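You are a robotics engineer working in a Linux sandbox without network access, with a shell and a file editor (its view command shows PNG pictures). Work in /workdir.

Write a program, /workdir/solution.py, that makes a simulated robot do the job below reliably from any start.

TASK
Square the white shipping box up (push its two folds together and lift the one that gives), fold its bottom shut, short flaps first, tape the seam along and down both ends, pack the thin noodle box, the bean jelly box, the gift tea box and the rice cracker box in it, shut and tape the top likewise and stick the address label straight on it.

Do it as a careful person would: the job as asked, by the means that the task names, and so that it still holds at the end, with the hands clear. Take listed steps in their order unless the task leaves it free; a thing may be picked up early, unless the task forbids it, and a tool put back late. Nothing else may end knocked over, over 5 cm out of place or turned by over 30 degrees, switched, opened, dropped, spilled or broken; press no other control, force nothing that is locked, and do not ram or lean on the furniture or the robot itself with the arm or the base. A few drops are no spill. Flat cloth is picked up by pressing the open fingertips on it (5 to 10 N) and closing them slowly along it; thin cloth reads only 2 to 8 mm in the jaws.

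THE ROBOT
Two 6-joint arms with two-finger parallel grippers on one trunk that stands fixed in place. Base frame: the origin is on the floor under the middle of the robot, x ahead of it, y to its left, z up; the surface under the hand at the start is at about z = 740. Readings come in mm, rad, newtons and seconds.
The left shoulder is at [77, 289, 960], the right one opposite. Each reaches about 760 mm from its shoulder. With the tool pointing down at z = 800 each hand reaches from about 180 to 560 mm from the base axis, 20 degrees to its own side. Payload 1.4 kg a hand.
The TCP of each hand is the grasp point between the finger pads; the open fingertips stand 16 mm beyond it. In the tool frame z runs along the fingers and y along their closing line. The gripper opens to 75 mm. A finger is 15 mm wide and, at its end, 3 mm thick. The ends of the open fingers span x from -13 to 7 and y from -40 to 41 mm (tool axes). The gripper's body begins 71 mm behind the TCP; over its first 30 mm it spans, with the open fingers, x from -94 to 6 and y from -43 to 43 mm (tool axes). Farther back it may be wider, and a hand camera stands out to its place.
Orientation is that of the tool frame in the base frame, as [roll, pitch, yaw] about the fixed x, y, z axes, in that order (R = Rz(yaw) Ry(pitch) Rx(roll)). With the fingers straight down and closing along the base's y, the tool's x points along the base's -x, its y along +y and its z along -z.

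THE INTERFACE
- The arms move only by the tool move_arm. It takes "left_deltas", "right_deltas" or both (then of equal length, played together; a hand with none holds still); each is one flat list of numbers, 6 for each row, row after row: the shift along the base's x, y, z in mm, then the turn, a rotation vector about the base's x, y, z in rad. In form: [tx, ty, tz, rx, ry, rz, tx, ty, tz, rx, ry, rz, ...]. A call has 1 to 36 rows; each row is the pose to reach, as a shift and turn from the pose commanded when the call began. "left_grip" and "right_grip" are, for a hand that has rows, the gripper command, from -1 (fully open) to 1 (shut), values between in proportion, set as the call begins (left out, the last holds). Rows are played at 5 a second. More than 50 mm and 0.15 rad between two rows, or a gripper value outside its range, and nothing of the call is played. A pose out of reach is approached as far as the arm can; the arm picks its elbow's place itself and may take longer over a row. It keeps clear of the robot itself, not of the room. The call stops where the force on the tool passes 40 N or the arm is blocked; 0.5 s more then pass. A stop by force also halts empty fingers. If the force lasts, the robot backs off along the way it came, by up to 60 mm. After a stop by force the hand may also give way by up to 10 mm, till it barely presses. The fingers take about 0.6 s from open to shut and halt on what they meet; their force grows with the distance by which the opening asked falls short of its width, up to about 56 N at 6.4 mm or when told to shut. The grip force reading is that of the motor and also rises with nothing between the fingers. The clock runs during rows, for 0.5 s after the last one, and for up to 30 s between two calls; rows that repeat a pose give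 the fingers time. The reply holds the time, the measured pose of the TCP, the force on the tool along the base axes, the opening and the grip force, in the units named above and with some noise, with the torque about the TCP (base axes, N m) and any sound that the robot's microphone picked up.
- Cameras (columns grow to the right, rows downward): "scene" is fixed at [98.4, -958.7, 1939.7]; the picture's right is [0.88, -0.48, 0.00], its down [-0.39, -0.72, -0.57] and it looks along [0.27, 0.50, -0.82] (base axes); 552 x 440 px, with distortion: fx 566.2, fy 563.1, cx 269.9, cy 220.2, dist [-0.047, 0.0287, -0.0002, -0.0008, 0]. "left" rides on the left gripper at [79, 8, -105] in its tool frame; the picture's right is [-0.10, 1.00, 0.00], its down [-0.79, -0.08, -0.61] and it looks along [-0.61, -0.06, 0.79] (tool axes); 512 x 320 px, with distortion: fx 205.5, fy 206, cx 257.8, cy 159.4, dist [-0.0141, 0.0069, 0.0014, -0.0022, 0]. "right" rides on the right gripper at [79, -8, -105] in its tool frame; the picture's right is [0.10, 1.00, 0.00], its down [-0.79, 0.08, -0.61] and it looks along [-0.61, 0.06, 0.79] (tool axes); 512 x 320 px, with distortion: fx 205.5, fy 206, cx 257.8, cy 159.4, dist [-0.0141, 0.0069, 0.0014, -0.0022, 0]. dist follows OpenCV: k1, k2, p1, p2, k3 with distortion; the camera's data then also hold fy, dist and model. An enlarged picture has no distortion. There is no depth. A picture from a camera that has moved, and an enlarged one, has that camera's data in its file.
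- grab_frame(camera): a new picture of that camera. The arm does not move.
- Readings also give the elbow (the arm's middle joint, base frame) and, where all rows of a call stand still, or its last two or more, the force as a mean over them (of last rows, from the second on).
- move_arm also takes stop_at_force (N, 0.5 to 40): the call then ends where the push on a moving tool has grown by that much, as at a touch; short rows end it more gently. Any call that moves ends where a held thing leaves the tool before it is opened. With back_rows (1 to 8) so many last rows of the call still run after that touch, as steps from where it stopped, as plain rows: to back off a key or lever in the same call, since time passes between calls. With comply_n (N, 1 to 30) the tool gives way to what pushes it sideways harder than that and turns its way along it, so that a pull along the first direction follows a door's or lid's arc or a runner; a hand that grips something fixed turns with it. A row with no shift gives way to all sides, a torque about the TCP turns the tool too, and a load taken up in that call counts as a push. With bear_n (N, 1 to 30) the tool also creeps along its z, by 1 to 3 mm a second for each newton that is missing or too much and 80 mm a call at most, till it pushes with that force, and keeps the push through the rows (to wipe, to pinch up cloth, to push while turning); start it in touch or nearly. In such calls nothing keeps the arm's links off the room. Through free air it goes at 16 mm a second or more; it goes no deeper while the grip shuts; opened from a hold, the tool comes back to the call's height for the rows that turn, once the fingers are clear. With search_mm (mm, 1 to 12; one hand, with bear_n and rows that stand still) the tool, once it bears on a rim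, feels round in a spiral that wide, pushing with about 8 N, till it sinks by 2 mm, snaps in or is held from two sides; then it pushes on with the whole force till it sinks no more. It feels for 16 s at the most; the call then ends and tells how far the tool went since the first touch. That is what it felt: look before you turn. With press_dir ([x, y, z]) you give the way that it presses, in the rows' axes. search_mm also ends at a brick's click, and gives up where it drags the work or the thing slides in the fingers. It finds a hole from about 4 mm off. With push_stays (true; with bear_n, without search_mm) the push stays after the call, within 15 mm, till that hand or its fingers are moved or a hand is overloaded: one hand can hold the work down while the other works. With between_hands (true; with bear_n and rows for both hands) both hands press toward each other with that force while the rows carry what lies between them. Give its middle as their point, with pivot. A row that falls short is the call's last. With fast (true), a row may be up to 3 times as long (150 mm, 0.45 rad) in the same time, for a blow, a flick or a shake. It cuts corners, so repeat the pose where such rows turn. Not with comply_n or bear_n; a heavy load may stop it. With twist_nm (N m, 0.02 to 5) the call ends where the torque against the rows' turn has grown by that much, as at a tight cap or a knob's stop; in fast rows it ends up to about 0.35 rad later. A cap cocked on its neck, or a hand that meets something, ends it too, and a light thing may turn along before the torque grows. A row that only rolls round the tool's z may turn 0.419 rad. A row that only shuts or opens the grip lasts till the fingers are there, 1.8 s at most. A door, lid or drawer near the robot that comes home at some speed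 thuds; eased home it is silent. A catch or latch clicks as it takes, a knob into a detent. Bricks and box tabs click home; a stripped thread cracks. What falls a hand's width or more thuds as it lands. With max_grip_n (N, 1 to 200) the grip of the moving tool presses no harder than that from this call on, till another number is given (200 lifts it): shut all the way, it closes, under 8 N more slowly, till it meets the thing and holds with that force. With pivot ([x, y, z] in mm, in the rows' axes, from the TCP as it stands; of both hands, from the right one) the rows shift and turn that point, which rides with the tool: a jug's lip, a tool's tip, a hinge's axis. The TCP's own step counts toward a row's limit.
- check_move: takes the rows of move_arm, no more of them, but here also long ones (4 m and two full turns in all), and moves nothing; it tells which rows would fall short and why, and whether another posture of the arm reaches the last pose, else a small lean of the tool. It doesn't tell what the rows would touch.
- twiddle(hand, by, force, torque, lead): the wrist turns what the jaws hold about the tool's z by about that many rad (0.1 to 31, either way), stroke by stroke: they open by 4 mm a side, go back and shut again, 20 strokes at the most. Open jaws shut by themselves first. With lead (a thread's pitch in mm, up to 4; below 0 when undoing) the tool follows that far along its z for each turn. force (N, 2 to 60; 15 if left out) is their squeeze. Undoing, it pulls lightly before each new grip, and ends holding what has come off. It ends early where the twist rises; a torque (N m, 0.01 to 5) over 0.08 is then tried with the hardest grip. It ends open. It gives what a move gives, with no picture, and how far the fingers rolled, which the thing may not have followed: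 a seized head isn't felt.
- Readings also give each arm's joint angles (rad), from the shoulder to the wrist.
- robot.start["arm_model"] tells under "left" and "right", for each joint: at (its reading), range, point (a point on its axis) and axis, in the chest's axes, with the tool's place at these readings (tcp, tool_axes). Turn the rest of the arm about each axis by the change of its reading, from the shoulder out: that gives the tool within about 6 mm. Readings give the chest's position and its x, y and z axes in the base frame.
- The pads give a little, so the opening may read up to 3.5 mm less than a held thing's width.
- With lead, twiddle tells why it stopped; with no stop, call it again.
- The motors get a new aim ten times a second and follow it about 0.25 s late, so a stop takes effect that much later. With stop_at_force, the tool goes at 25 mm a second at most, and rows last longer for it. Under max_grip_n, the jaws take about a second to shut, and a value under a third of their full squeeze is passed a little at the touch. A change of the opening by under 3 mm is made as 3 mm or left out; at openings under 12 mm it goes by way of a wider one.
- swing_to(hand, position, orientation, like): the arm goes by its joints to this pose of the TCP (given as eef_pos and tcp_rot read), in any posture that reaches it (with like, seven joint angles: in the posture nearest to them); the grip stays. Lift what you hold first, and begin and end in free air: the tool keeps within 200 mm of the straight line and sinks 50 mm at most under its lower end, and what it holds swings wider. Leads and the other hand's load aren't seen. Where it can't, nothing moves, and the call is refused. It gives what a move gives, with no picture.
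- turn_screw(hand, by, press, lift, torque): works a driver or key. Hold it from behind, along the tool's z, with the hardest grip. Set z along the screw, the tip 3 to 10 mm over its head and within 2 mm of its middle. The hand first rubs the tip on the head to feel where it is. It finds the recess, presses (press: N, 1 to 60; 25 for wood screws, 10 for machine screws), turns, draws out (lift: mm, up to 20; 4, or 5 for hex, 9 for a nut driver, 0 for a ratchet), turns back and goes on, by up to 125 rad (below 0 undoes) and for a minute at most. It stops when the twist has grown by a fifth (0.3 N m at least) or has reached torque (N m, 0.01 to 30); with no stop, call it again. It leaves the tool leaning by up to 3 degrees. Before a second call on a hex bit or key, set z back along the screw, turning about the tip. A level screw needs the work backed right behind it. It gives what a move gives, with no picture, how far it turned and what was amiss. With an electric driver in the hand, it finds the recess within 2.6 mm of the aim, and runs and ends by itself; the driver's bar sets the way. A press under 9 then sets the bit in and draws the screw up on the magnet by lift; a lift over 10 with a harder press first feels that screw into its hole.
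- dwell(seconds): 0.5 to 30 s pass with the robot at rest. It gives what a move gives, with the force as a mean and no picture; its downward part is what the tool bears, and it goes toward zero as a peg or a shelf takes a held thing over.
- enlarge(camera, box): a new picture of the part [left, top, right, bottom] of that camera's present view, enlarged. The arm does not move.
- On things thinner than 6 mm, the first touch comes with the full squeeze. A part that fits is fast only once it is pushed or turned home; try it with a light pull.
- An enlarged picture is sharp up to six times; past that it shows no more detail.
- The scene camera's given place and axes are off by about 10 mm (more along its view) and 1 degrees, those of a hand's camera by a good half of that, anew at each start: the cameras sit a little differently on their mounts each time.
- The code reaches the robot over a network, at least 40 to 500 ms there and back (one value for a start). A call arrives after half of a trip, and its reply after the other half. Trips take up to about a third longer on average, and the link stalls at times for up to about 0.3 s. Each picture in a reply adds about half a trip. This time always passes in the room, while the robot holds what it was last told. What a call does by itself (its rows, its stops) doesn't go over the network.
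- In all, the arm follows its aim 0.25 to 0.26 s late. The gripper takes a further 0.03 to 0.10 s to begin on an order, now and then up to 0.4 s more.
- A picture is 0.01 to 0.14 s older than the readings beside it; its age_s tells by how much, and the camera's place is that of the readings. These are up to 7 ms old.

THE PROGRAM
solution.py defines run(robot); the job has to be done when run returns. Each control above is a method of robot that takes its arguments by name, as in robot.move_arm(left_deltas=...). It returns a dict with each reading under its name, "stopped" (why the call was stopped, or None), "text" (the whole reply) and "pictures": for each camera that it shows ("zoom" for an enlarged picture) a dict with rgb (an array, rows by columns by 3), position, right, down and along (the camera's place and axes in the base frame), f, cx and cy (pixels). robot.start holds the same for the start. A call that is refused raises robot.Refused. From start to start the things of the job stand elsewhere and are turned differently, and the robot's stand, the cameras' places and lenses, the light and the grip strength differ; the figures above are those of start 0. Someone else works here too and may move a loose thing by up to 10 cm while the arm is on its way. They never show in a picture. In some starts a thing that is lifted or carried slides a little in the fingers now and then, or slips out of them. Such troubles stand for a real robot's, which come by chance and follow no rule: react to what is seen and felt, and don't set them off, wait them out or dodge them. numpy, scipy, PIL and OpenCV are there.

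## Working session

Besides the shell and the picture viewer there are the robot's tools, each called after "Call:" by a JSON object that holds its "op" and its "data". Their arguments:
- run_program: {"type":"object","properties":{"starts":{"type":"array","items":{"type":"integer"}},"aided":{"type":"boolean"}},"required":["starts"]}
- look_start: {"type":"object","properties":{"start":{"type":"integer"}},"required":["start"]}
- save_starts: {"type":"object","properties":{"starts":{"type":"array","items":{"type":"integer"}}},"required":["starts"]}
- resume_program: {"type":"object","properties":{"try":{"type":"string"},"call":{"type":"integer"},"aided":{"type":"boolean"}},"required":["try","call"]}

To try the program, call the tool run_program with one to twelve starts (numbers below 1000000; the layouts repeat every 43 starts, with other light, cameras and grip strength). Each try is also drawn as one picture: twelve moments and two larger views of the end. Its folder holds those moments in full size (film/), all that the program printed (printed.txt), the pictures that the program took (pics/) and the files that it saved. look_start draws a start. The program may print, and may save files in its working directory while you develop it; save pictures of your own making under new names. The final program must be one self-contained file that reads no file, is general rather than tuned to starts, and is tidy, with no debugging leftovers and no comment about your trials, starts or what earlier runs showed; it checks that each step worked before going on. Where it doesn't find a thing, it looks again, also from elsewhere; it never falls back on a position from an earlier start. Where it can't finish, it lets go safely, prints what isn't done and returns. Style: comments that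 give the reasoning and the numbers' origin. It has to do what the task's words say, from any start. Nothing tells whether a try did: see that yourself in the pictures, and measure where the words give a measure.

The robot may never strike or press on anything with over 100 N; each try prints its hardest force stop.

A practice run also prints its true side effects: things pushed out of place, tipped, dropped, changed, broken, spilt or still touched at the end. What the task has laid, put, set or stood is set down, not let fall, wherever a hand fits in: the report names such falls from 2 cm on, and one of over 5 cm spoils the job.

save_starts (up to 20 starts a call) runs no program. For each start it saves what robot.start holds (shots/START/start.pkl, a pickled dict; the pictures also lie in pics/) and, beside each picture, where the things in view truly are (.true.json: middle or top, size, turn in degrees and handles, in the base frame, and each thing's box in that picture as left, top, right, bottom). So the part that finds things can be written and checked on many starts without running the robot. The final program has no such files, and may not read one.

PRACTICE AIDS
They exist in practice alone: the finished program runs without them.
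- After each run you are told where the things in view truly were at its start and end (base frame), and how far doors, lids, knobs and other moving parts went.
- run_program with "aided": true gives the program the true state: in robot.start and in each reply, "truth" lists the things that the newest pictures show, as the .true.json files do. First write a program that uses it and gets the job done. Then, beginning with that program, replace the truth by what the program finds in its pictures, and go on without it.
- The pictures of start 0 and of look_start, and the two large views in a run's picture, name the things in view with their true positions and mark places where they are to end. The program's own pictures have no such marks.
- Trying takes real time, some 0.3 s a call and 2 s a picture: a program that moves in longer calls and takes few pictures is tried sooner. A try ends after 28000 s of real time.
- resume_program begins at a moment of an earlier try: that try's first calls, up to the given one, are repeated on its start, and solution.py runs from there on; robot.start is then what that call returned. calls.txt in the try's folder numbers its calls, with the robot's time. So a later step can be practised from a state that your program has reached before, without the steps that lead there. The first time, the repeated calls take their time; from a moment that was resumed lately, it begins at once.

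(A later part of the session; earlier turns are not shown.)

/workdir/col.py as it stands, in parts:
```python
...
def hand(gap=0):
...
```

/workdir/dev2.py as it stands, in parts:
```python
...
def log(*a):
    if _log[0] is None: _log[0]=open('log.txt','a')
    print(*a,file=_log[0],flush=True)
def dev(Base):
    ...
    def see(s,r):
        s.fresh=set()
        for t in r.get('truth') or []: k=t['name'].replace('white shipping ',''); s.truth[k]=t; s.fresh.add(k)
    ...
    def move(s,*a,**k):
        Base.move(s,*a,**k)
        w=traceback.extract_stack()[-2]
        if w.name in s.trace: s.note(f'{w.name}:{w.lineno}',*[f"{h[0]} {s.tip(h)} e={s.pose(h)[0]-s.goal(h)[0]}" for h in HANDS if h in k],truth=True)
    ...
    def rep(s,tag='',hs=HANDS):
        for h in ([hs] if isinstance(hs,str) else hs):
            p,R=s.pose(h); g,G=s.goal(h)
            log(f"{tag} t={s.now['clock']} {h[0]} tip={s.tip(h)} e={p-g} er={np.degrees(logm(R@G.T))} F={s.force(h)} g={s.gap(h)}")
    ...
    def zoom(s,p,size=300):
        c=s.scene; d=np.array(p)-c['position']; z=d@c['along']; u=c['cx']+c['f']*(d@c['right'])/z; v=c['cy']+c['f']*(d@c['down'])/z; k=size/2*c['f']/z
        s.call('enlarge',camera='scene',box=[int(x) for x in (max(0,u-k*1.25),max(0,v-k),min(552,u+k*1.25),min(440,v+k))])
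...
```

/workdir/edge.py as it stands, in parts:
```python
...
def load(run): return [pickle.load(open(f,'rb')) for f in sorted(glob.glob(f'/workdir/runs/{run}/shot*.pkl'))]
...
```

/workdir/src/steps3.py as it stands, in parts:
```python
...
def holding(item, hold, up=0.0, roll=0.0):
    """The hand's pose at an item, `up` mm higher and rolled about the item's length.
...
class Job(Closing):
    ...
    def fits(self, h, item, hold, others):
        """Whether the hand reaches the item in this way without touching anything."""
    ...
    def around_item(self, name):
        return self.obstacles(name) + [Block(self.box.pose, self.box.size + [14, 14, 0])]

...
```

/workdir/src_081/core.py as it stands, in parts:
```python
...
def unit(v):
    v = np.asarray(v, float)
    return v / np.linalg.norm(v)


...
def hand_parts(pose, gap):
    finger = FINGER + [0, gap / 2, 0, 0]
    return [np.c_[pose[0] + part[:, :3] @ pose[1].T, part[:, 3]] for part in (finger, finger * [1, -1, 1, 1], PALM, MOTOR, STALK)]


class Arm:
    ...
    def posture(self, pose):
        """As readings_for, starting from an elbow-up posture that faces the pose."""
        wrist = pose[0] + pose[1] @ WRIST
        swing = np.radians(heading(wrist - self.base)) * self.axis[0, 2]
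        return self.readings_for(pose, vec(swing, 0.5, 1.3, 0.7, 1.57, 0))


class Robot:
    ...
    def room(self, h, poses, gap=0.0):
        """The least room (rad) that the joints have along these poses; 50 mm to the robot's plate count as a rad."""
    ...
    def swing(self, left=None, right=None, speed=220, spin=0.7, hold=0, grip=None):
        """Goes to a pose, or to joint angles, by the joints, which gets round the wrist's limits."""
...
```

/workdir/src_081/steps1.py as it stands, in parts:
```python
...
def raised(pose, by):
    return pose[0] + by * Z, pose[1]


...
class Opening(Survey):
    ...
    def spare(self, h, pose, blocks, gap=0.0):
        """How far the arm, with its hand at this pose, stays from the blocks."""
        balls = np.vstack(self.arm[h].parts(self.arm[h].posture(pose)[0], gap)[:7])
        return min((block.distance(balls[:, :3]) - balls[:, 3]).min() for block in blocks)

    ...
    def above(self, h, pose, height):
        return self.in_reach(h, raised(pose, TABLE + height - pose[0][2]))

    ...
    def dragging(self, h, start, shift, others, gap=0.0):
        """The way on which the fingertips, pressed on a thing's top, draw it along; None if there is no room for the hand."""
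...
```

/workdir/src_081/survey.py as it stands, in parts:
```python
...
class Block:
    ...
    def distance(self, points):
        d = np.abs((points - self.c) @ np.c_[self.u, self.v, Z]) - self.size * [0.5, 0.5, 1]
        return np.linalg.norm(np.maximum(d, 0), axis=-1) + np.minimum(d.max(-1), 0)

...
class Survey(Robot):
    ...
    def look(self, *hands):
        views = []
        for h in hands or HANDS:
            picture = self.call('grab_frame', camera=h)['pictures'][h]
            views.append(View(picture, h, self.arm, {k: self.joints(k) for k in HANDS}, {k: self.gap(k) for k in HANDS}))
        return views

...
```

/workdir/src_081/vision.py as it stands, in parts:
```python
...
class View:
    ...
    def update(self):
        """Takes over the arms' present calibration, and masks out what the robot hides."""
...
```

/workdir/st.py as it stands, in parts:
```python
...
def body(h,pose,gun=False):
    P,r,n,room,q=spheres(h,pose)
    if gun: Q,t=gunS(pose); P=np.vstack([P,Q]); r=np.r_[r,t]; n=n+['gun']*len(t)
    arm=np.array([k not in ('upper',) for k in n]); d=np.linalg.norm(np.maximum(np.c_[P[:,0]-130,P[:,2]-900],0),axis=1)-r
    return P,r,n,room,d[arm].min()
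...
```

```bash
cd /workdir && grep -a -A200 "== 8" runs/081_start30/log.txt | cut -c1-220 | head -90; cat lg.sh; cat pick.py
```

```text
== 8 packing
[358 742s] box
   ang  backT=1 backW=90 frontB=90 frontT=1 leftB=90 leftT=-0 leftW=90 ('box', [331.0, -263.0, 792.0], 89.0, 90)
[361 742s]    find the carton (array([ 432.7, -262.7,  -91. ,    0. ]), 196, 292, 86)
[361 742s] hand_on bean jelly box (1, np.float64(24.0), np.float64(-0.0), np.float64(0.0)) [413. -15.   0.]
[364 750s]    find the bean jelly box (array([503.7, -40. ,  11. ,   0. ]), 36, 36, 25)
[371 760s] gripped bean jelly box 39.3 40.0
[384 780s] box
   ang  backT=1 backW=90 frontB=90 frontT=1 leftB=90 leftT=-0 leftW=90 ('box', [331.0, -263.0, 792.0], 89.0, 90)
[387 780s]    find the carton (array([ 432.7, -262.4,  -90.9,    0. ]), 193, 292, 83)
[387 780s] put_in bean jelly box (1, np.float64(0.0), np.float64(0.0), np.float64(0.0))
[390 787s]    find the bean jelly box (array([409.5,  -9.1,  -0.9,   0. ]), 50, 50, 35)
[396 796s] gripped bean jelly box 39.6 40.0
[411 819s] packed bean jelly box
   ang  backB=90 backT=-0 backW=90 frontB=90 frontT=1 leftT=-0 leftW=90 rightT=0 rightW=90 ('box', [331.0, -263.0, 792.0], 89.0, 90)
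      true [([712, 140, 754], -147, 0), ([452, -266, 762], -91, 0), ([528, 63, 760], -2, 0), ([405, 92, 760], 128, 0)]
[414 825s] box
   ang  backT=-0 backW=90 frontB=90 frontT=1 leftB=90 leftT=-0 leftW=90 ('box', [331.0, -263.0, 792.0], 89.0, 90)
[417 825s]    find the carton (array([ 432.5, -263. ,  -91. ,    0. ]), 201, 292, 88)
[417 825s] hand_on gift tea box (1, np.float64(24.0), np.float64(-0.0), np.float64(0.0)) [413. -15.   0.]
[420 832s]    find the gift tea box (array([539. ,  64.7,  -1.4,   0. ]), 33, 33, 23)
[425 840s] gripped gift tea box 51.5 52.0
FAILED Trouble('stopped in row 3 (left hand): the held thing left the tool; the commanded pose is now the measured one') attempt:353 pack:216 hand_on:144 bring:128 put:132 move:360 play:291 break_off:304
[430 848s] end
   ang  backB=90 backT=-0 backW=90 frontB=90 frontT=1 leftT=-0 rightB=90 rightT=0 rightW=90 ('box', [331.0, -263.0, 792.0], 89.0, 90)
[438 860s] box
   ang  backT=-0 backW=90 frontB=90 frontT=1 leftB=90 leftT=-0 leftW=90 ('box', [331.0, -263.0, 792.0], 89.0, 90)
[441 860s]    find the carton (array([ 432.2, -262. ,  -90.9,    0. ]), 194, 292, 84)
[444 872s] colour inside 0.0
   ang  backT=-0 backW=90 frontB=90 frontT=1 leftB=90 leftT=-0 leftW=90 ('box', [331.0, -263.0, 792.0], 89.0, 90)
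[457 891s]    find the gift tea box (array([412.3, -14.1,  -0.8,   0. ]), 109, 147, 64)
[457 891s] box
   ang  backT=-0 backW=90 frontB=90 frontT=1 leftB=90 leftT=-0 leftW=90 ('box', [331.0, -263.0, 792.0], 89.0, 90)
[460 891s]    find the carton (array([ 432.8, -262.5,  -90.9,    0. ]), 204, 292, 91)
[460 891s] put_in gift tea box (1, np.float64(0.0), np.float64(0.0), np.float64(0.0))
[463 901s]    find the gift tea box (array([414. , -12. ,  -1.3,   0. ]), 45, 46, 31)
[470 911s] gripped gift tea box 51.3 52.0
[482 931s] packed gift tea box
   ang  backB=90 backT=-2 backW=90 frontB=90 frontT=1 leftT=-0 leftW=90 rightT=0 rightW=90 ('box', [332.0, -264.0, 792.0], 89.0, 90)
      true [([712, 140, 754], -147, 0), ([453, -266, 762], -91, 0), ([386, -265, 767], -91, 0), ([405, 92, 760], 128, 0)]
[485 937s] box
   ang  backT=-2 backW=90 frontB=90 frontT=1 leftB=90 leftT=-0 leftW=90 ('box', [332.0, -264.0, 792.0], 89.0, 90)
[488 937s]    find the carton (array([ 433.6, -263.6,  -90.7,    0. ]), 202, 292, 87)
[488 937s] hand_on rice cracker box (-1, np.float64(0.0), np.float64(-0.0), np.float64(0.0)) [ 413.  -15. -180.]
[491 943s]    find the rice cracker box (array([417. ,  94.4, 128.2,   0. ]), 44, 46, 30)
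[496 951s] gripped rice cracker box 52.0 54.0
[509 971s] box
   ang  backT=-2 backW=90 frontB=90 frontT=1 leftB=90 leftT=-0 leftW=90 ('box', [332.0, -264.0, 792.0], 89.0, 90)
[512 971s]    find the carton (array([ 433.2, -263.3,  -90.7,    0. ]), 206, 292, 90)
[512 971s] put_in rice cracker box (-1, np.float64(0.0), np.float64(-0.0), np.float64(0.0))
[515 979s]    find the rice cracker box (array([ 416. ,  -13.1, -180.4,    0. ]), 44, 46, 30)
[521 988s] gripped rice cracker box 52.0 54.0
[533 1007s] packed rice cracker box
   ang  backB=90 backT=-2 backW=90 frontB=90 frontT=1 leftT=-0 leftW=90 rightT=0 rightW=90 ('box', [332.0, -264.0, 792.0], 89.0, 90)
      true [([712, 140, 754], -147, 0), ([453, -266, 762], -91, 0), ([386, -265, 767], -91, 0), ([451, -262, 797], -91, 0)]
[536 1011s] box
   ang  backT=-2 backW=90 frontB=90 frontT=1 leftB=90 leftT=-0 leftW=90 ('box', [332.0, -264.0, 792.0], 89.0, 90)
[539 1011s]    find the carton (array([ 433.1, -262.9,  -90.6,    0. ]), 209, 292, 91)
[539 1011s] draw_near thin noodle box
[555 1043s] box
   ang  backT=-2 backW=90 frontB=90 frontT=1 leftB=90 leftT=-0 leftW=90 ('box', [332.0, -264.0, 792.0], 89.0, 90)
[558 1043s]    find the carton (array([ 433.5, -263.2,  -90.7,    0. ]), 201, 292, 87)
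[558 1043s] draw_near thin noodle box
[574 1075s] box
   ang  backT=-2 backW=90 frontB=90 frontT=1 leftB=90 leftT=-0 leftW=90 ('box', [332.0, -264.0, 792.0], 89.0, 90)
[577 1075s]    find the carton (array([ 433.5, -263.6,  -90.7,    0. ]), 186, 292, 79)
[577 1075s] draw_near thin noodle box
FAILED Trouble('stopped in row 11 (left hand): the force on the tool passed its limit at 64 N (the readings are from after the stop); the commanded pose is now the measured one') attempt:353 pack:216 draw_near:154 drag:2
[580 1085s] end
   ang  backT=-2 frontT=1 leftB=90 leftT=-0 leftW=90 rightB=90 rightT=0 rightW=90 ('box', [332.0, -264.0, 792.0], 89.0, 90)
[599 1113s] box
   ang  backT=-2 backW=90 frontT=1 leftB=90 leftT=-0 leftW=90 ('box', [332.0, -264.0, 792.0], 89.0, 90)
[602 1113s]    find the carton (array([ 433.5, -263. ,  -90.7,    0. ]), 197, 292, 85)
[602 1113s] draw_near thin noodle box
[618 1146s] box
   ang  backT=-2 backW=90 frontT=1 leftB=90 leftT=-0 leftW=90 ('box', [332.0, -264.0, 792.0], 89.0, 90)
[621 1146s]    find the carton (array([ 433.6, -262.8,  -90.6,    0. ]), 195, 292, 84)
[621 1146s] draw_near thin noodle box
[637 1178s] box
   ang  backT=-2 backW=90 frontT=1 leftB=90 leftT=-0 leftW=90 ('box', [332.0, -264.0, 792.0], 89.0, 90)
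[640 1178s]    find the carton (array([ 434. , -262.5,  -90.6,    0. ]), 197, 292, 86)
[640 1178s] draw_near thin noodle box
[656 1211s] box
   ang  backT=-2 backW=90 frontT=1 leftB=90 leftT=-0 leftW=90 ('box', [332.0, -264.0, 792.0], 89.0, 90)
[659 1211s]    find the carton (array([ 433.5, -262.5,  -90.6,    0. ]), 199, 292, 87)
[659 1211s] draw_near thin noodle box
[675 1243s] box
   ang  backT=-2 backW=90 frontT=1 leftB=90 leftT=-0 leftW=90 ('box', [332.0, -264.0, 792.0], 89.0, 90)
[678 1243s]    find the carton (array([ 433.7, -263.1,  -90.7,    0. ]), 201, 292, 89)
[678 1243s] draw_near thin noodle box
#!/bin/bash
# lg.sh RUN 'regex' : matching log lines of all starts of a run
cd /workdir/runs; for d in $1*; do echo "--- $d"; grep -aE "$2" $d/log.txt | sed -e 's/np.int64//g; s/array//g; s/  */ /g' | cut -c1-${C:-170} | tail -${N:-60}; done
"""pick.py RUN s:regex[:max] ... -> v/a.png of the shots whose 'cam tag' matches"""
import glob,pickle,cv2,re,sys,os,numpy as np
ims=[]; W=int(os.environ.get('W',400)); K=int(os.environ.get('K',4)); H=W*4//5
for a in sys.argv[2:]:
    s,rx,*n=a.split(':'); P=[pickle.load(open(f,'rb')) for f in sorted(glob.glob(f'/workdir/runs/{sys.argv[1]}_start{s}/shot*.pkl'))]
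    P=[p for p in P if re.search(rx,f"{p['cam']} {p['tag']} {p['call']}")]
    if n: P=P[:int(n[0])] if int(n[0])>0 else P[int(n[0]):]
    for p in P:
        h=min(H,W*p['rgb'].shape[0]//p['rgb'].shape[1]); im=np.zeros((H,W,3),np.uint8); im[:h]=cv2.resize(p['rgb'],(W,h),interpolation=cv2.INTER_AREA)[...,::-1]
        cv2.putText(im,f"{s} {p['call']} {p['tag'][-22:]}",(3,14),0,0.5,(0,255,255),1); ims.append(im)
while len(ims)%K: ims.append(ims[0]*0)
cv2.imwrite('/workdir/v/a.png',np.vstack([np.hstack(ims[i:i+K]) for i in range(0,len(ims),K)]))
```

```bash
cd /workdir && head -5 runs/081_start30/moves.txt | cut -c1-300; grep -aE "^\[?(54[0-3]|57[7-9]|580) " runs/081_start30/moves.txt | cut -c1-330; grep -a "find the thin" runs/081_start30/log.txt | tail -5; cat dev2.py
```

```text
1 3.4 rest:58 l tip=[ 330.6  339.2 1098.5] d=[ 1.3  1.6 -1.1] F=[-0.2 -0.5 -0.7] g=0.0 r tip=[ 357.9 -557.1 1030.1] d=[-0.5  0.5 -0.9] F=[ 0.3  1.8 -1.3] g=0.0 
4 7.9 tour:66 l tip=[308.1 569.9 935.1] d=[0.1 1.2 0.7] F=[ 1.3 -0.3  0.9] g=0.0 
6 11.9 tour:66 l tip=[503.2 149.6 875. ] d=[ 0.1 -1.7  3.2] F=[ 0.5  1.5 -1.1] g=0.0 
8 14.3 tour:66 l tip=[ 543.5  114.8 1017.5] d=[-1.6  0.5 -3. ] F=[ 0.1  0.5 -1.2] g=0.0 
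10 17.6 tour:66 l tip=[356.9 303.9 878.3] d=[ 1.8 -0.5  1.3] F=[ 1.6 -0.4  0.2] g=0.0 
540 1015.4 drag:253 l tip=[709.7 148.4 876.8] d=[-4.   1.2 -2. ] F=[-9.1  3.2 -1.6] g=0.0 
541 1016.6 drag:254 l tip=[721.4 144.7 797.8] d=[-2.  -0.   0.1] F=[-4.1  1.6  1.4] g=0.0 
542 1020.9 drag:255 l tip=[654.1 163.7 812.1] d=[-2.7 -1.7 -5.5] F=[-0.5  0.6 -3.4] g=0.0 
543 1024.4 rest:58 l tip=[ 338.   341.7 1109.3] d=[2.7 0.3 0.7] F=[1.2 0.3 1.2] g=0.0 
578 1080.8 drag:253 l tip=[714.6 150.7 884.1] d=[1.  3.1 4.9] F=[12.5 -3.2  0.5] g=0.0 
579 1082.0 drag:254 l tip=[725.1 144.6 804.2] d=[2.1 0.3 6.6] F=[ 4.8 -0.9  1.2] g=0.0 
580 1084.9 drag:255 l tip=[673.6 159.6 749.7] d=[ 16.7  -6.8 -67.5] F=[1.  0.3 0.1] g=0.0 stopped in row 11 (left hand): the force on the tool passed its limit at 64 N (the readings are from after the stop); the commanded pose is now the measured one
[53 94s]    find the thin noodle box (array([724.5, 146.4,  33.9,   0. ]), 192, 224, 125)
"""development wrapper for the src modules"""
import sys; sys.path.insert(0,'/workdir/src')
from steps3 import *
import glob, pickle, os, time, traceback
np.set_printoptions(precision=1,suppress=True,linewidth=220)
_log=[None]
def log(*a):
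    if _log[0] is None: _log[0]=open('log.txt','a')
    print(*a,file=_log[0],flush=True)
def dev(Base):
  class Dev(Base):
    def __init__(s,robot,state=None):
        if state is None: s.calls=0; s.truth={}; Base.__init__(s,robot); s.see(robot.start); s.scene=robot.start['pictures']['scene']
        else:
            s.__dict__.update(attempts=dict.fromkeys(GOODS,0),unsure=set(),aims=cycle((0,5,-5)),box=None,slant=None,label_laid=False,held={},lost=None,fallen=set(),stacks={1:7.,-1:7.}); s.__dict__.update(pickle.load(open(state,'rb'))); s.robot=robot
        s.shots=0
    def see(s,r):
        s.fresh=set()
        for t in r.get('truth') or []: k=t['name'].replace('white shipping ',''); s.truth[k]=t; s.fresh.add(k)
    def call(s,name,**a):
        r=Base.call(s,name,**a); s.calls+=1; s.see(r)
        for l in r['text'].split('\n'):
            if l.startswith('heard') or 'out of reach' in l: log('   ~',l,'call',s.calls)
        if name=='move_arm':
            with open('moves.txt','a') as f:
                w=[x for x in traceback.extract_stack() if '/src/steps' in x.filename or 'survey' in x.filename][-1:]
                print(s.calls,s.now['clock'],*[f'{x.name}:{x.lineno}' for x in w],*[f"{h[0]} tip={s.tip(h)} d={s.read_pose(h)[0]-s.told[h][0]-a[h+'_deltas'][-6:-3]} F={s.force(h)} g={s.gap(h)}" for h in HANDS if h+'_deltas' in a],r['stopped'] or '',file=f)
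        if name in ('grab_frame','enlarge'):
            pic=dict(r['pictures']['zoom' if name=='enlarge' else a['camera']]); pic['cam']=a['camera']
            pic['tag']='>'.join(f.name for f in traceback.extract_stack()[:-1] if '/src/' in f.filename and f.name not in ('look','<listcomp>'))[-40:]
            pic['state']={k:v for k,v in s.now.items() if k not in ('pictures','arm_model')}; pic['truth']=dict(s.truth); pic['fresh']=s.fresh; pic['error']={h:s.arm[h].error for h in HANDS}; pic['load']={h:s.arm[h].load for h in HANDS}; pic['call']=s.calls
            pickle.dump(pic,open(f'shot{s.shots:03d}.pkl','wb')); s.shots+=1
        return r
    trace=()
    def move(s,*a,**k):
        Base.move(s,*a,**k)
        w=traceback.extract_stack()[-2]
        if w.name in s.trace: s.note(f'{w.name}:{w.lineno}',*[f"{h[0]} {s.tip(h)} e={s.pose(h)[0]-s.goal(h)[0]}" for h in HANDS if h in k],truth=True)
    def failed(s,e):
        log('FAILED',repr(e)[:260],' '.join(f'{f.name}:{f.lineno}' for f in traceback.extract_tb(e.__traceback__) if '/src/' in f.filename))
        s.note('end',truth=True); s.shot(); s.fails=getattr(s,'fails',0)+1
        if s.fails>s.patience: raise SystemError('enough')
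    patience=6
    def save(s,name):
        pickle.dump({k:v for k,v in s.__dict__.items() if k!='robot'},open(name+'.ck','wb')); log('## checkpoint',name,'call',s.calls,'t',s.now['clock'])
    def note(s,*a,truth=False,look=False,zoom=None):
        log(f"[{s.calls} {s.now['clock']:.0f}s]",*[round(x,2) if isinstance(x,float) else x for x in a])
        if look: s.look(look)
        if truth:
            s.zoom(zoom if zoom is not None else vec(*getattr(s,'station',(400,-250))[:2],820),520); s.angles(); s.tell(a[0])
    def tell(s,tag):
        T=s.truth; g=lambda k:(np.int32(T[k].get('centre',T[k].get('top'))).tolist(),int(T[k]['yaw']),T[k].get('tilt')) if k in s.fresh else None
        if 'gun' in tag:
            log('      true gun',g('blue tape gun'),'expected',s.pose('right')[0]+s.pose('right')[1]@TAPING.in_tool(29*Z) if s.arm['right'].load[0] else '','gap',s.gap('right'))
        if tag=='packed': log('      true',[g(k) for k in GOODS])
        if tag in('band','label off'): log('      true label',g('address label'))
        if tag in('box','flat','pinch','top'):
            P=lambda k:vec(*T[k]['centre']); F=s.fresh
            if {'box left wall','box right wall'}<=F: log('      true box',(P('box left wall')+P('box right wall'))/2,round(heading(P('box right wall')-P('box left wall')),1))
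    def rep(s,tag='',hs=HANDS):
        for h in ([hs] if isinstance(hs,str) else hs):
            p,R=s.pose(h); g,G=s.goal(h)
            log(f"{tag} t={s.now['clock']} {h[0]} tip={s.tip(h)} e={p-g} er={np.degrees(logm(R@G.T))} F={s.force(h)} g={s.gap(h)}")
    def shot(s,cam='scene'): s.call('grab_frame',camera=cam)
    def zoom(s,p,size=300):
        c=s.scene; d=np.array(p)-c['position']; z=d@c['along']; u=c['cx']+c['f']*(d@c['right'])/z; v=c['cy']+c['f']*(d@c['down'])/z; k=size/2*c['f']/z
        s.call('enlarge',camera='scene',box=[int(x) for x in (max(0,u-k*1.25),max(0,v-k),min(552,u+k*1.25),min(440,v+k))])
    def angles(s,tag=''):
        log('   ang',tag,' '.join(f"{k.replace('box ','').replace(' flap','').replace(' bottom','B').replace(' top','T').replace(' wall','W')}={t['now']:.0f}" for k,t in sorted(s.truth.items()) if 'now' in t and k in s.fresh),
            *[(k,t.get('centre',t.get('top')),t['yaw'],t.get('tilt')) for k,t in s.truth.items() if k in s.fresh and k=='box'])
  return Dev
def auto(robot,last=99,trace=(),first=None):
    """goes on from whichever checkpoint s<k> has the present clock"""
    if robot.start['clock']<1: return go(robot,None,0,last,trace)
    for f in sorted(glob.glob('/workdir/runs/*/s*.ck'),reverse=True):
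        n=pickle.load(open(f,'rb'))['now']
        if abs(n['clock']-robot.start['clock'])<3 and all(np.abs(np.subtract(n[h+'_joint angles'],robot.start[h+'_joint angles'])).max()<0.006 for h in HANDS) and abs(n['chest position'][0]-robot.start['chest position'][0])<0.5:
            log('from',f); return go(robot,f[len('/workdir/runs/'):-3],first if first is not None else int(os.path.basename(f)[1:-3])+1,last,trace)
    log('no checkpoint')
def go(robot,ck=None,first=0,last=99,trace=()):
    """runs the steps first..last; ck = checkpoint file of an earlier try"""
    b=dev(Job)(robot,ck and f'/workdir/runs/{ck}.ck'); b.trace=trace
    for k,(name,step) in enumerate(b.steps()):
        if first<=k<=last:
            log('==',k,name)
            try: ok=b.attempt(name,step)
            except Exception as e: log('CRASH',repr(e)[:200],' '.join(f'{f.name}:{f.lineno}' for f in traceback.extract_tb(e.__traceback__) if '/src/' in f.filename)); ok=False
            if not ok: log('GAVE UP'); return b
            b.save(f's{k}')
    log('DONE'); return b
def resumed(robot,run):
    """the checkpoint of that run whose clock is the present one"""
    for f in glob.glob(f'/workdir/runs/{run}/*.ck'):
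        if abs(pickle.load(open(f,'rb'))['now']['clock']-robot.start['clock'])<3: return f[len('/workdir/runs/'):-3]
```

```bash
cd /workdir && W=550 K=2 python3 pick.py 081 '30:^scene attempt [0-9]:2' '30:^left .* 57[0-9]:2' && ls runs/081_start30 | grep -v shot | head -30
```

```text
calls.txt
film
film.png
log.txt
moves.txt
pics
printed.txt
s0.ck
s1.ck
s2.ck
s3.ck
s4.ck
s5.ck
s6.ck
s7.ck
solution.py
strip189_195.ck
strip189_237.ck
strip189_262.ck
strip189_309.ck
```

View /workdir/v/a.png

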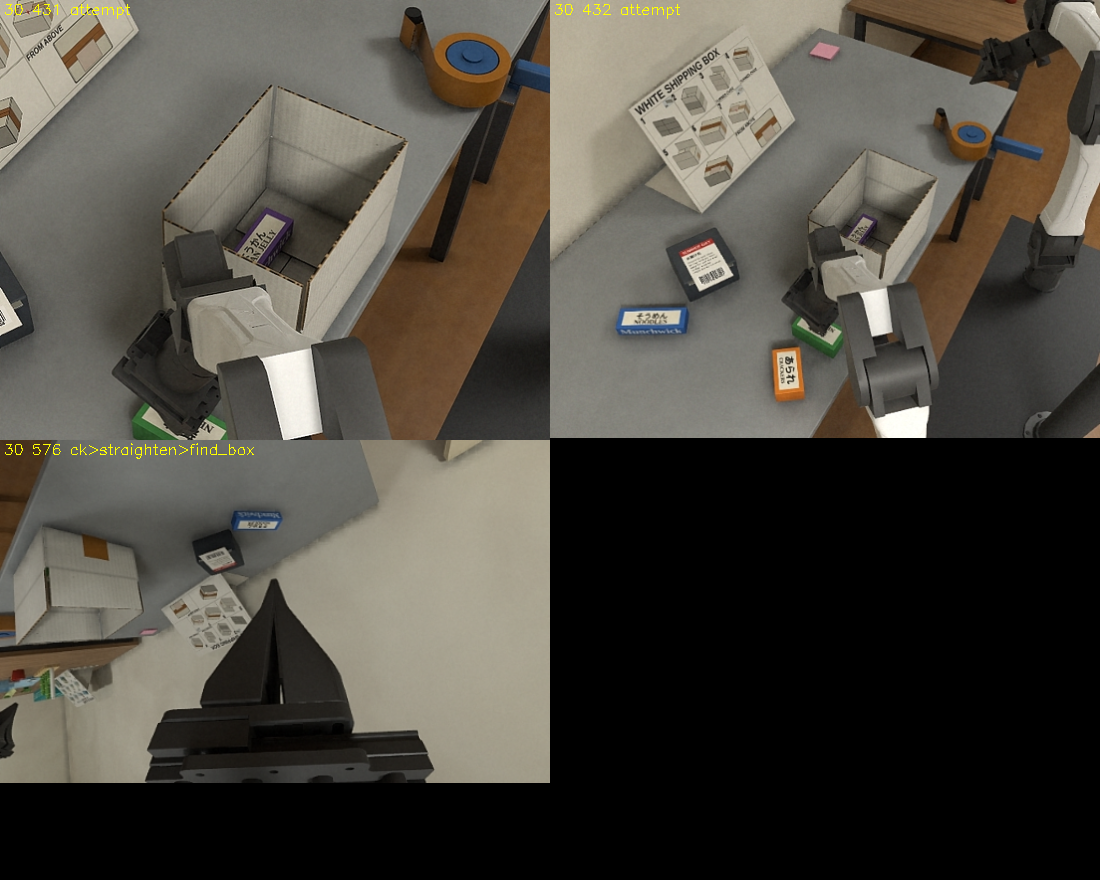

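```bash
cd /workdir && cat dry2.py | head -80; cat > t30.py <<'E'
import sys; sys.path.insert(0,'/workdir/src')
from steps3 import *
import pickle,time
np.set_printoptions(precision=1,suppress=True)
b=Job.__new__(Job); b.__dict__.update(pickle.load(open('runs/081_start30/s7.ck','rb')))
name='thin noodle box'; item=b.goods[name]; print(item.pose,b.label,b.box.pose, {k:v.pose for k,v in b.goods.items()})
for only in (False,True):
  if only: b.goods={name:item}
  others=b.around_item(name)
  out=unit((item.c-b.arm['left'].base)*[1,1,0])
  for way in (1,-1):
    away=np.sign(way*item.u@out)
    for offset in (0,-12,-28,-42,-56):
        ok=[(lean,tilt) for lean in (0,12,24,34,44,54) for tilt in (0,7,14,21,28) if b.fits('left',item,(way,lean*away,tilt*np.sign(item.v@out),offset*away),others)]
        print(only,way,offset,ok)
E
python3 t30.py
```

```text
"""dry run with perfectly following arms on the truth of the saved starts; finders return what was expected"""
import sys,os,traceback,json,glob; sys.path.insert(0,'/workdir'); os.chdir('/tmp')
from dev2 import *
import dev2
dev2._log[0]=sys.stdout
def things(n):
    T={}
    for f in glob.glob(f'/workdir/shots/{n}/pics/*.true.json'):
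        for t in json.load(open(f))['things']: T[t['name'].replace('white shipping ','')]=t
    return T
GUNS={0:(460,-657,2),4:(537,-591,20),7:(519,-696,27),9:(531,-660,-3),11:(445,-567,-1),14:(526,-670,1)}
EDGES={0:252,4:291,7:270,9:258,11:153,14:300}
class R0:
    Refused=KeyError
    def __init__(s,n): s.start=pickle.load(open(f'/workdir/shots/{n}/start.pkl','rb'))
def make(n,verbose=False):
    b=dev(Job)(R0(n)); seen={}; b.tight=seen; b.time=0; T=things(n); C=type(b)
    if 'box' in T: b.flat=vec(*T['box']['centre'][:2],T['box']['yaw'])
    else:
        k=[k for k in ('box back wall','box left wall','box right wall') if k in T][0]; t=T[k]; u=unit(cross(Z,vec(*t['axis'])*[1,1,0])); u*=-np.sign(u[1])
        b.flat=vec(*(vec(*t['centre'])-{'box back wall':170,'box left wall':-35,'box right wall':205}[k]*u)[:2],heading(u))
    b.goods={k:Block((*T[k]['centre'][:2],T[k]['yaw']),GOODS[k][0]) for k in GOODS}; t=T['address label']; b.label=vec(*t['centre'][:2],t['yaw']+90)
    low=min(x.outline()[:,0].min() for x in b.obstacles()+[flat_block(b.flat)])
    b.edge=EDGES.get(n,min(low-25,300)); b.gun=vec(*GUNS.get(n,(*(flat_block(b.flat).at(0)[:2]*[0,1]+[b.edge+240,-360]),10)))
    b.home=b.gun
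    def play(s,tracks,grip=None,**o):
        s.time+=max(len(t) for t in tracks.values())/5+0.9
        st=[f for f in traceback.extract_stack() if 'steps' in f.filename or 'survey' in f.filename]; w=f'{st[-1].name}:{st[-1].lineno}'; names=[f.name for f in st]
        for h,t in tracks.items():
            s.aim[h],s.push[h]=t[-1]; q=np.zeros(7); q[Arm.JOINTS]=t[-1][0]; s.now[h+'_joint angles']=q
            if grip and h in grip: s.now[h+'_finger_gap']=max(37.5*(1-grip[h]),0 if not o else 21 if 'take_gun' in names else s.goods[s.current].size[1] if 'take' in names else 3)
            r=s.arm[h].range; Q=np.array([x[0] for x in t]); room=np.minimum(Q-r[:,0],r[:,1]-Q).min(0)
            def rec(k,d): seen[f'{w} {h[0]} {k}']=min(seen.get(f'{w} {h[0]} {k}',99),round(float(d),2 if k[0]=='j' else None))
            if names[-1]=='rest' and len(st)>1: w=f'{st[-2].name}:{st[-2].lineno}r'
            if room.min()<0.02: rec('j%d'%(room.argmin()+1),room.min())
            if not s.collide: continue
            O={k.split()[1]:v for k,v in s.goods.items() if not(k==s.current and {'take','put','hand_on','put_in','draw_near','bring'}&set(names))}
            if 'take_label' not in names: O['feeder']=s.obstacles()[0]
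            if not any('gun' in k for k in names) and not s.arm['right'].load[0]: O.update({f'gun{i}':x for i,x in enumerate(gun_blocks(s.gun))})
            if s.box and (sys._getframe(1).f_code.co_name=='swing' or {'hand_on','draw_near','take','take_gun','lay_gun'}&set(names)) and not(names[-1]=='rest' and {'turn_by','tumble'}&set(names)): O['box']=s.box
            for q in Q[::2]:
                parts=s.arm[h].parts(q,s.gap(h)); B=np.vstack(parts[:7])
                for k,o_ in O.items():
                    d=(o_.distance(B[:,:3])-B[:,3]).min()
                    if d<3: rec(k,d)
                P=np.vstack(parts[2:7]); d=(P[:,2]-P[:,3]).min()-TABLE
                if d<6: rec('table',d)
                d=(np.maximum.reduce([B[:,0]-170,B[:,2]-890,np.abs(B[:,1])-440])-B[:,3]).min()
                if d<3: rec('plate',d)
        if s.collide:
            for k in list(range(0,max(len(t) for t in tracks.values()),2))+[999]:
                P={h:s.arm[h].parts(tracks[h][min(k,len(tracks[h])-1)][0] if h in tracks else s.aim[h],s.gap(h)) for h in HANDS}
                far=lambda A,B:(np.linalg.norm(A[:,None,:3]-B[:,:3],axis=2)-A[:,3:]-B[:,3]).min()
                d=far(np.vstack(P['left'])[::3],np.vstack(P['right'])[::3])
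                if d<0: rec('arm',d)
                d=min(far(np.vstack(P[a][5:]),np.vstack(P[b][3:4]+P[b][5:])) for a,b in (HANDS,HANDS[::-1]))
                if d<60: rec('ARM',d)
    C.play=play; C.look=lambda s,*a:[]; C.save=lambda *a:None; b.current=None; b.collide=True
    C.note=lambda s,*a,**k:verbose and print('  ',*a)
    C.find_gun=lambda s,v,near=None:near; C.find_label=C.find_gun; C.find_item=lambda s,n,v,near:s.goods[n]; C.check_goods=lambda *a:None
    C.find_flat=lambda s,*a:s.flat; C.find=lambda s,*a:s.box; C.follow_box=lambda *a:1
    import steps3,types
    steps3.search=lambda *a:0; steps3.best_match=lambda *a,**k:types.SimpleNamespace(pose=np.r_[b.box.at(50,42)[:2],b.box.yaw],hits=30,seen=30)
    t0=C.tumble
    def tu(s,*a): t0(s,*a); s.state={TUBE:STANDING,BOTTOM_UP:LYING,LYING:OPEN}[s.state]
    C.tumble=tu; b.state=TUBE; b.strips=0
    def tp(s): s.strips+=1; return [(0,0,0,0),(1,1,0,0),(0,0,1,1),(1,1,1,1)][(s.strips-1)%4]
    C.taped=tp; C.lid_is_flat=lambda *a:True
    def fb(s,*states):
        if s.state not in states: s.state=states[0]
        state=s.state; s.box=Block(s.box.pose,state.size); s.shear=0
        if state is TUBE and not hasattr(s,'again'): s.shear=15; s.again=1
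        if state is STANDING and not hasattr(s,'once'): s.box=Block(s.box.pose+[65,0,3],state.size); s.once=1
        return state
    C.find_box=fb
    d0,n0=C.drag,C.next_move
    def drag(s,g,**w):
        d0(s,g,**w); sh={h:(x[4][0]-x[3][0])[:2] for h,x in w.items()}; s.plan+=str(len(w))
        if len(w)==2:
            p={h:(x[3][0]+TIP*x[3][1][:,2])[:2]+sh[h] for h,x in w.items()}; yaw=heading(p['right']-p['left'])
[725.4 145.2  34.1] [689.9  -2.3 -27.1] [ 432.8 -262.8  -90.9] {'thin noodle box': array([725.4, 145.2,  34.1]), 'bean jelly box': array([505.6, -41.9,  11.2]), 'gift tea box': array([542.5,  64.8,  -1.5]), 'rice cracker box': array([418.3,  94. , 129.6])}
False 1 0 []
False 1 -12 []
False 1 -28 []
False 1 -42 []
False 1 -56 []
False -1 0 []
False -1 -12 []
False -1 -28 []
False -1 -42 []
False -1 -56 []
True 1 0 []
True 1 -12 []
True 1 -28 []
True 1 -42 []
True 1 -56 []
True -1 0 []
True -1 -12 []
True -1 -28 []
True -1 -42 []
True -1 -56 []/workdir/t30.py:5: DeprecationWarning: Pickle, copy, and deepcopy support will be removed from itertools in Python 3.14.
  b=Job.__new__(Job); b.__dict__.update(pickle.load(open('runs/081_start30/s7.ck','rb')))
```

```bash
cd /workdir && cat > t30.py <<'E'
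import sys; sys.path.insert(0,'/workdir/src')
import warnings; warnings.simplefilter('ignore')
from steps3 import *
import pickle,time
np.set_printoptions(precision=1,suppress=True)
b=Job.__new__(Job); b.__dict__.update(pickle.load(open('runs/081_start30/s7.ck','rb')))
name='thin noodle box'; item=b.goods[name]; b.goods={name:item}; others=b.around_item(name); h='left'
print(b.arm[h].base,b.arm['right'].base)
out=unit((item.c-b.arm['left'].base)*[1,1,0])
for way in (1,-1):
    away=np.sign(way*item.u@out)
    for offset in (-30,-56):
      for lean in (24,34,44):
        for tilt in (0,14,28,40):
            hold=(way,lean*away,tilt*np.sign(item.v@out),offset*away)
            pose,gap=holding(item,hold),item.size[1]+16
            parts=hand_parts(pose,gap); hand,body=np.vstack(parts+hand_parts(pose,item.size[1])[:2]),np.vstack(parts[2:])
            print(way,offset,lean,tilt,'wrist %.0f'%np.hypot(*(pose[0]+pose[1]@WRIST-b.arm[h].base)[:2]),'others %.0f'%min((k.distance(hand[:,:3])-hand[:,3]).min() for k in others),
              'body %.0f'%(np.minimum(item.distance(body[:,:3]),body[:,2]-TABLE)-body[:,3]).min(),'room %.2f'%b.room(h,[pose],gap),'%.2f'%b.room(h,[holding(item,hold,60)],gap),'spare %.0f'%b.spare(h,pose,others,gap),np.degrees(b.arm[h].posture(pose)[0]))
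print(np.degrees(b.arm[h].range).T)
E
python3 t30.py
```

```text
[ 59.8 299.7 919. ] [  59.8 -300.3  919. ]
1 -30 24 0 wrist 642 others 2 body 56 room -0.28 -0.30 spare 5 [ 17.2  83.5  20.8  49.3 107.   44.4]
1 -30 24 14 wrist 607 others 16 body 58 room -0.14 -0.16 spare 13 [14.7 83.3 20.8 45.8 98.2 47.5]
1 -30 24 28 wrist 577 others 28 body 59 room 0.08 -0.02 spare 28 [12.  81.8 25.3 38.5 88.7 50.2]
1 -30 24 40 wrist 554 others 37 body 59 room 0.61 0.57 spare 37 [ 9.7 69.6 55.8 11.3 80.7 54. ]
1 -30 34 0 wrist 622 others -7 body 49 room -0.19 -0.21 spare -5 [ 19.4  84.4  20.8  45.5 114.9  43.4]
1 -30 34 14 wrist 589 others 5 body 51 room -0.05 -0.07 spare 4 [ 17.1  84.   20.8  42.6 106.9  47.9]
1 -30 34 28 wrist 558 others 20 body 52 room 0.53 0.47 spare 20 [14.6 70.5 51.2 18.  98.3 51.8]
1 -30 34 40 wrist 536 others 29 body 53 room 0.83 0.81 spare 29 [12.5 65.1 68.3 -2.1 91.2 56.2]
1 -30 44 0 wrist 605 others -16 body 30 room -0.11 -0.13 spare -12 [ 21.7  85.9  20.8  40.8 123.2  42.1]
1 -30 44 14 wrist 573 others -4 body 36 room 0.24 0.12 spare -4 [ 19.7  78.9  34.2  30.4 116.2  47.9]
1 -30 44 28 wrist 544 others 9 body 39 room 0.73 0.71 spare 10 [ 17.4  66.9  62.7   4.5 108.5  52.4]
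1 -30 44 40 wrist 523 others 20 body 39 room 0.95 0.96 spare 20 [ 15.5  63.6  75.7 -13.  102.2  57.4]
1 -56 24 0 wrist 626 others -11 body 59 room -0.23 -0.25 spare 3 [ 19.1  83.1  20.8  52.4 107.5  46.7]
1 -56 24 14 wrist 591 others -3 body 61 room -0.08 -0.10 spare -5 [16.6 82.8 20.8 48.9 99.  49.2]
1 -56 24 28 wrist 559 others 8 body 62 room 0.44 0.35 spare 8 [13.9 71.6 46.1 28.  89.8 51.7]
1 -56 24 40 wrist 536 others 14 body 61 room 0.80 0.76 spare 14 [11.6 64.6 66.2  5.8 82.1 55.4]
1 -56 34 0 wrist 607 others -17 body 57 room -0.15 -0.17 spare -6 [ 21.4  84.   20.8  49.  115.8  46. ]
1 -56 34 14 wrist 573 others -10 body 60 room 0.01 -0.02 spare -10 [ 19.2  83.2  21.2  45.8 108.1  50.1]
1 -56 34 28 wrist 541 others 3 body 61 room 0.71 0.66 spare 3 [16.7 65.5 61.4 13.1 99.7 53.4]
1 -56 34 40 wrist 518 others 8 body 55 room 0.97 0.95 spare 8 [14.6 61.3 76.3 -6.2 92.8 57.5]
1 -56 44 0 wrist 591 others -22 body 30 room -0.07 -0.09 spare -14 [ 23.8  85.4  20.8  44.7 124.5  45.2]
1 -56 44 14 wrist 558 others -13 body 36 room 0.47 0.40 spare -13 [ 21.9  72.3  47.6  24.6 117.5  49.8]
1 -56 44 28 wrist 528 others -3 body 39 room 0.87 0.84 spare -3 [ 19.6  63.2  70.5   1.1 110.1  54. ]
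1 -56 44 40 wrist 506 others 3 body 39 room 1.00 1.00 spare 3 [ 17.7  60.4  82.4 -16.2 104.1  58.7]
-1 -30 24 0 wrist 595 others -25 body 47 room -0.22 -0.22 spare -9 [  23.1   86.6   20.8   54.8  108.2 -130.4]
-1 -30 24 14 wrist 565 others -14 body 45 room -0.14 -0.15 spare -14 [  21.5   83.9   24.9   48.1  101.1 -126.2]
-1 -30 24 28 wrist 537 others -5 body 39 room -0.10 -0.10 spare -5 [  19.4   68.2   60.5   17.1   93.  -123.8]
-1 -30 24 40 wrist 517 others 5 body 33 room -0.04 -0.04 spare 5 [  17.8   64.1   74.7   -2.5   86.4 -120.3]
-1 -30 34 0 wrist 582 others -23 body 26 room -0.21 -0.21 spare -15 [  25.2   88.8   20.8   49.7  117.  -130. ]
-1 -30 34 14 wrist 556 others -15 body 24 room -0.13 -0.13 spare -15 [  23.9   77.8   43.1   30.8  110.5 -125.7]
-1 -30 34 28 wrist 532 others -9 body 21 room -0.08 -0.08 spare -9 [  22.2   68.7   65.5    6.7  103.4 -122.4]
-1 -30 34 40 wrist 514 others -1 body 17 room -0.01 -0.01 spare -1 [  20.9   65.8   76.9  -10.9   97.7 -118.4]
-1 -30 44 0 wrist 572 others -24 body 4 room -0.22 -0.21 spare -20 [  27.1   91.7   20.8   43.1  126.1 -130.5]
-1 -30 44 14 wrist 551 others -18 body 3 room -0.15 -0.15 spare -18 [  26.    77.9   50.    18.5  120.  -126.4]
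-1 -30 44 28 wrist 531 others -13 body 1 room -0.07 -0.07 spare -13 [  24.7   71.5   66.6   -1.9  113.8 -122.2]
-1 -30 44 40 wrist 517 others -7 body -0 room 0.01 0.01 spare -7 [  23.7   69.5   75.6  -17.4  109.  -117.6]
-1 -56 24 0 wrist 581 others -20 body 47 room -0.16 -0.17 spare -11 [  25.3   86.2   20.8   57.8  108.9 -127.2]
-1 -56 24 14 wrist 550 others -11 body 45 room -0.11 -0.11 spare -11 [  23.7   75.2   42.6   39.6  102.  -124.1]
-1 -56 24 28 wrist 522 others -4 body 39 room -0.07 -0.07 spare -4 [  21.7   64.5   68.3   13.2   94.4 -121.9]
-1 -56 24 40 wrist 501 others -1 body 33 room -0.01 -0.01 spare -1 [  20.1   61.    81.3   -6.1   88.1 -118.6]
-1 -56 34 0 wrist 569 others -20 body 26 room -0.15 -0.15 spare -17 [  27.6   88.5   20.8   53.   118.1 -126.4]
-1 -56 34 14 wrist 543 others -14 body 24 room -0.10 -0.10 spare -14 [  26.2   73.2   52.6   26.8  111.7 -123.5]
-1 -56 34 28 wrist 518 others -7 body 21 room -0.04 -0.04 spare -7 [  24.6   65.6   72.     3.8  104.9 -120.5]
-1 -56 34 40 wrist 499 others -4 body 17 room 0.02 0.02 spare -4 [  23.3   63.2   82.7  -13.8   99.5 -116.8]
-1 -56 44 0 wrist 560 others -20 body 4 room -0.15 -0.15 spare -20 [  29.5   88.7   26.3   43.7  127.5 -126.6]
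-1 -56 44 14 wrist 539 others -12 body 3 room -0.11 -0.11 spare -12 [  28.4   74.3   57.4   15.9  121.4 -124.1]
-1 -56 44 28 wrist 518 others -9 body 1 room -0.04 -0.04 spare -9 [  27.2   68.8   72.4   -4.1  115.5 -120.2]
-1 -56 44 40 wrist 503 others -6 body -0 room 0.03 0.03 spare -6 [  26.2   67.1   81.   -19.8  111.  -116. ]
[[-148.   -88.    20.6  -88.     2.  -118. ]
 [ 173.   118.   175.    88.   178.   118. ]]
```

```bash
cd /workdir && grep -al "draw_near" runs/*/log.txt; grep -ah "MOVED" runs/08[01]*/log.txt runs/076*/log.txt | cut -c1-200 | head -30; grep -ahE "hand_on " runs/08[01]*/log.txt | sed -e 's/np.float64//g; s/.*box (/(/; s/\[.*//' | sort | uniq -c | sort -rn | head -30
```

```text
runs/076_start19/log.txt
runs/076_start5/log.txt
runs/076_start6/log.txt
runs/081_start27/log.txt
runs/081_start28/log.txt
runs/081_start30/log.txt
[75 141s]    MOVED [('thin noodle box', array([480.2, 355.6,  -2.6]), array([478. , 349.7,  -2.2]))]
[73 148s]    MOVED [('rice cracker box', array([419.7, 318.8,   9.2]), array([415.7, 313.8,   0.5]))]
[77 170s]    MOVED [('thin noodle box', array([637.6,  99.5, 171.7]), array([643.8,  93.9, 170.1]))]
[75 137s]    MOVED [('rice cracker box', array([294.5, 312.1, 165.2]), array([296.1, 300.9, 169.2]))]
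[80 149s]    MOVED [('thin noodle box', array([447.8, 277. , 163.1]), array([452.1, 286.5, 155.1]))]
[75 147s]    MOVED [('gift tea box', array([269.2, 177.1,  14.9]), array([262.4, 179.2,  15.2])), ('rice cracker box', array([422.2, 244.2,   1.5]), array([415.1, 241.1,   1.8]))]
[356 743s]    MOVED [('rice cracker box', array([339.8, 259.7, 113.8]), array([338.8, 266.3, 115.9]))]
[331 812s]    MOVED [('rice cracker box', array([293.6, 325.3,  99.9]), array([291.9, 334.9,  99. ]))]
[472 851s]    MOVED [('bean jelly box', array([504.4,  -6.1,  78. ]), array([484.3,  43.1,  79.1]))]
[389 734s]    MOVED [('rice cracker box', array([302.5, 266. , 128.5]), array([303.9, 272.3, 140.4]))]
[584 1004s]    MOVED [('bean jelly box', array([428.2, 124.5,  97. ]), array([420.6, 177.3,  97.2]))]
[77 171s]    MOVED [('thin noodle box', array([637.1, 102. , 171.7]), array([640.7,  96.6, 170.9]))]
[502 904s]    MOVED [('bean jelly box', array([515.3,  66.5,  77.3]), array([491.8, 114.2,  77.6]))]
[488 1016s]    MOVED [('thin noodle box', array([694. , 189.1,  76.3]), array([630.2, 200. ,  77.1]))]
[557 1248s]    MOVED [('bean jelly box', array([503.7, 113.3,  84.1]), array([472.5, 158.9,  83.5]))]
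[82 154s]    MOVED [('thin noodle box', array([447.5, 275.4, 164.4]), array([453. , 285.6, 155.4]))]
     54 (1, (0.0), (-0.0), (0.0)) 
     27 (-1, (0.0), (-0.0), (0.0)) 
      8 (1, (12.0), (-0.0), (0.0)) 
      6 (1, (0.0), (0.0), (0.0)) 
      4 (1, (24.0), (-0.0), (0.0)) 
      4 (-1, (0.0), (0.0), (0.0)) 
      3 (1, (-12.0), (-0.0), (-0.0)) 
      3 (1, (-0.0), (-0.0), (-0.0)) 
      2 (1, (-12.0), (-0.0), (0.0)) 
      2 (-1, (44.0), (0.0), (0.0)) 
      2 (-1, (12.0), (0.0), (0.0)) 
      2 (-1, (0.0), (-7.0), (0.0)) 
      1 (1, (34.0), (-0.0), (0.0)) 
      1 (-1, (34.0), (0.0), (0.0)) 
      1 (-1, (34.0), (-14.0), (-12.0)) 
      1 (-1, (24.0), (0.0), (0.0)) 
      1 (-1, (24.0), (-0.0), (0.0)) 
      1 (-1, (0.0), (7.0), (0.0)) 
      1 (-1, (-12.0), (-0.0), (0.0)) 
```

```bash
cd /workdir && tail -n +80 dry2.py; cat d.sh; cat ed.py
```

```text
            p={h:(x[3][0]+TIP*x[3][1][:,2])[:2]+sh[h] for h,x in w.items()}; yaw=heading(p['right']-p['left'])
            s.flat=np.r_[(p['right']+p['left'])/2-85*turn(Z,yaw)[:2,0],yaw]
        elif 'right' in w: s.flat=s.flat+[*sh['right'],0]
        else: i=s.goods[s.current]; s.goods[s.current]=Block(i.pose+[*sh['left'],0],i.size)
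    def nm(s): r=n0(s); s.current=r[1]; s.plan+=r[0].__name__[0]+r[1].split()[1][0]+' '; return r
    b.plan=''; C.drag,C.next_move=drag,nm; b.rest(); b.time=0
    return b
def go(b,which=None):
    for k,(name,step) in enumerate(b.steps()):
        if k and (which is None or k in which):
            try: step()
            except Trouble as e: return f'{name}: {e} '+' '.join(f'{f.name}:{f.lineno}' for f in traceback.extract_tb(e.__traceback__) if 'steps' in f.filename)
    return 'ok'
if __name__=='__main__':
    for n in [int(a) for a in sys.argv[1:] if a!='v'] or range(20):
        b=make(n,'v' in sys.argv); t=time.time(); r=go(b)
        print(n,r,round(b.time),b.station,getattr(b,'parking',''),b.plan,'; '.join(f'{k} {v}' for k,v in b.tight.items()),f'({time.time()-t:.0f}s)',flush=True)
#!/bin/bash
cd /workdir; export OMP_NUM_THREADS=1 OPENBLAS_NUM_THREADS=1; python3 dry2.py 0 1 2 3 4 5 6 7 8 9 > /tmp/m1.txt 2>&1 &
timeout 570 python3 dry2.py 10 11 12 13 14 15 16 17 18 19 > /tmp/m2.txt 2>&1; wait; cat /tmp/m1.txt /tmp/m2.txt | cut -c1-${W:-420}
def sub(f,a,b):
    f='/workdir/'+(f if '.' in f else f'src/{f}.py'); s=open(f).read(); assert a in s,(f,a); open(f,'w').write(s.replace(a,b))
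def cut(f,a,b,new):
    f='/workdir/'+(f if '.' in f else f'src/{f}.py'); s=open(f).read(); i=s.index(a); j=s.index(b,i) if b else len(s); open(f,'w').write(s[:i]+new+s[j:])
```

```bash
cd /workdir && cat wrap.py && grep -aE "^(53[6-9]|540) " runs/081_start30/calls.txt | cut -c1-120; sed -n '536,541p' runs/081_start30/calls.txt | cut -c1-120; cat > solution.py <<'E'
import sys; sys.path.insert(0,'/workdir')
from dev2 import *
def run(robot):
    b=dev(Job)(robot,'/workdir/runs/081_start30/s7.ck')
    b.now.update(robot.start); b.see(robot.start); b.calls=539
    name='thin noodle box'; item=b.goods[name]; b.goods={name:item}
    way=b.dragging('left', item.at(0), 70 * unit(vec(400, 250, TABLE) - item.c), b.around_item(name))
    log('lean',np.degrees(np.arccos(-way[0][1][2,2])))
    b.swing(left=b.above('left',way[0],150),grip={'left':1}); b.move(left=way[0]); b.look('left')
    def shot(t): b.rep(t,'left'); b.zoom(item.at(0),300); b.look('left'); log(b.truth[name].get('centre'))
    b.move(left=way[1],speed=70); shot('8 up')
    b.move(left=way[2],speed=70); shot('pressed')
    mid=(way[3][0]+(way[4][0]-way[3][0])*0.3,*way[3][1:])
    b.move(left=[way[3],mid],speed=70); shot('drawn 20')
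    b.move(left=[(mid[0],mid[1]),raised(mid,40)])
E
```

```text
import sys; sys.path.insert(0,'/workdir')
from dev2 import *
def run(robot): auto(robot)
536 1010.6 s move_arm
537 1010.8 s enlarge
538 1011.0 s grab_frame
539 1011.4 s grab_frame
540 1015.4 s move_arm
536 1010.6 s move_arm
537 1010.8 s enlarge
538 1011.0 s grab_frame
539 1011.4 s grab_frame
540 1015.4 s move_arm
541 1016.6 s move_arm
```

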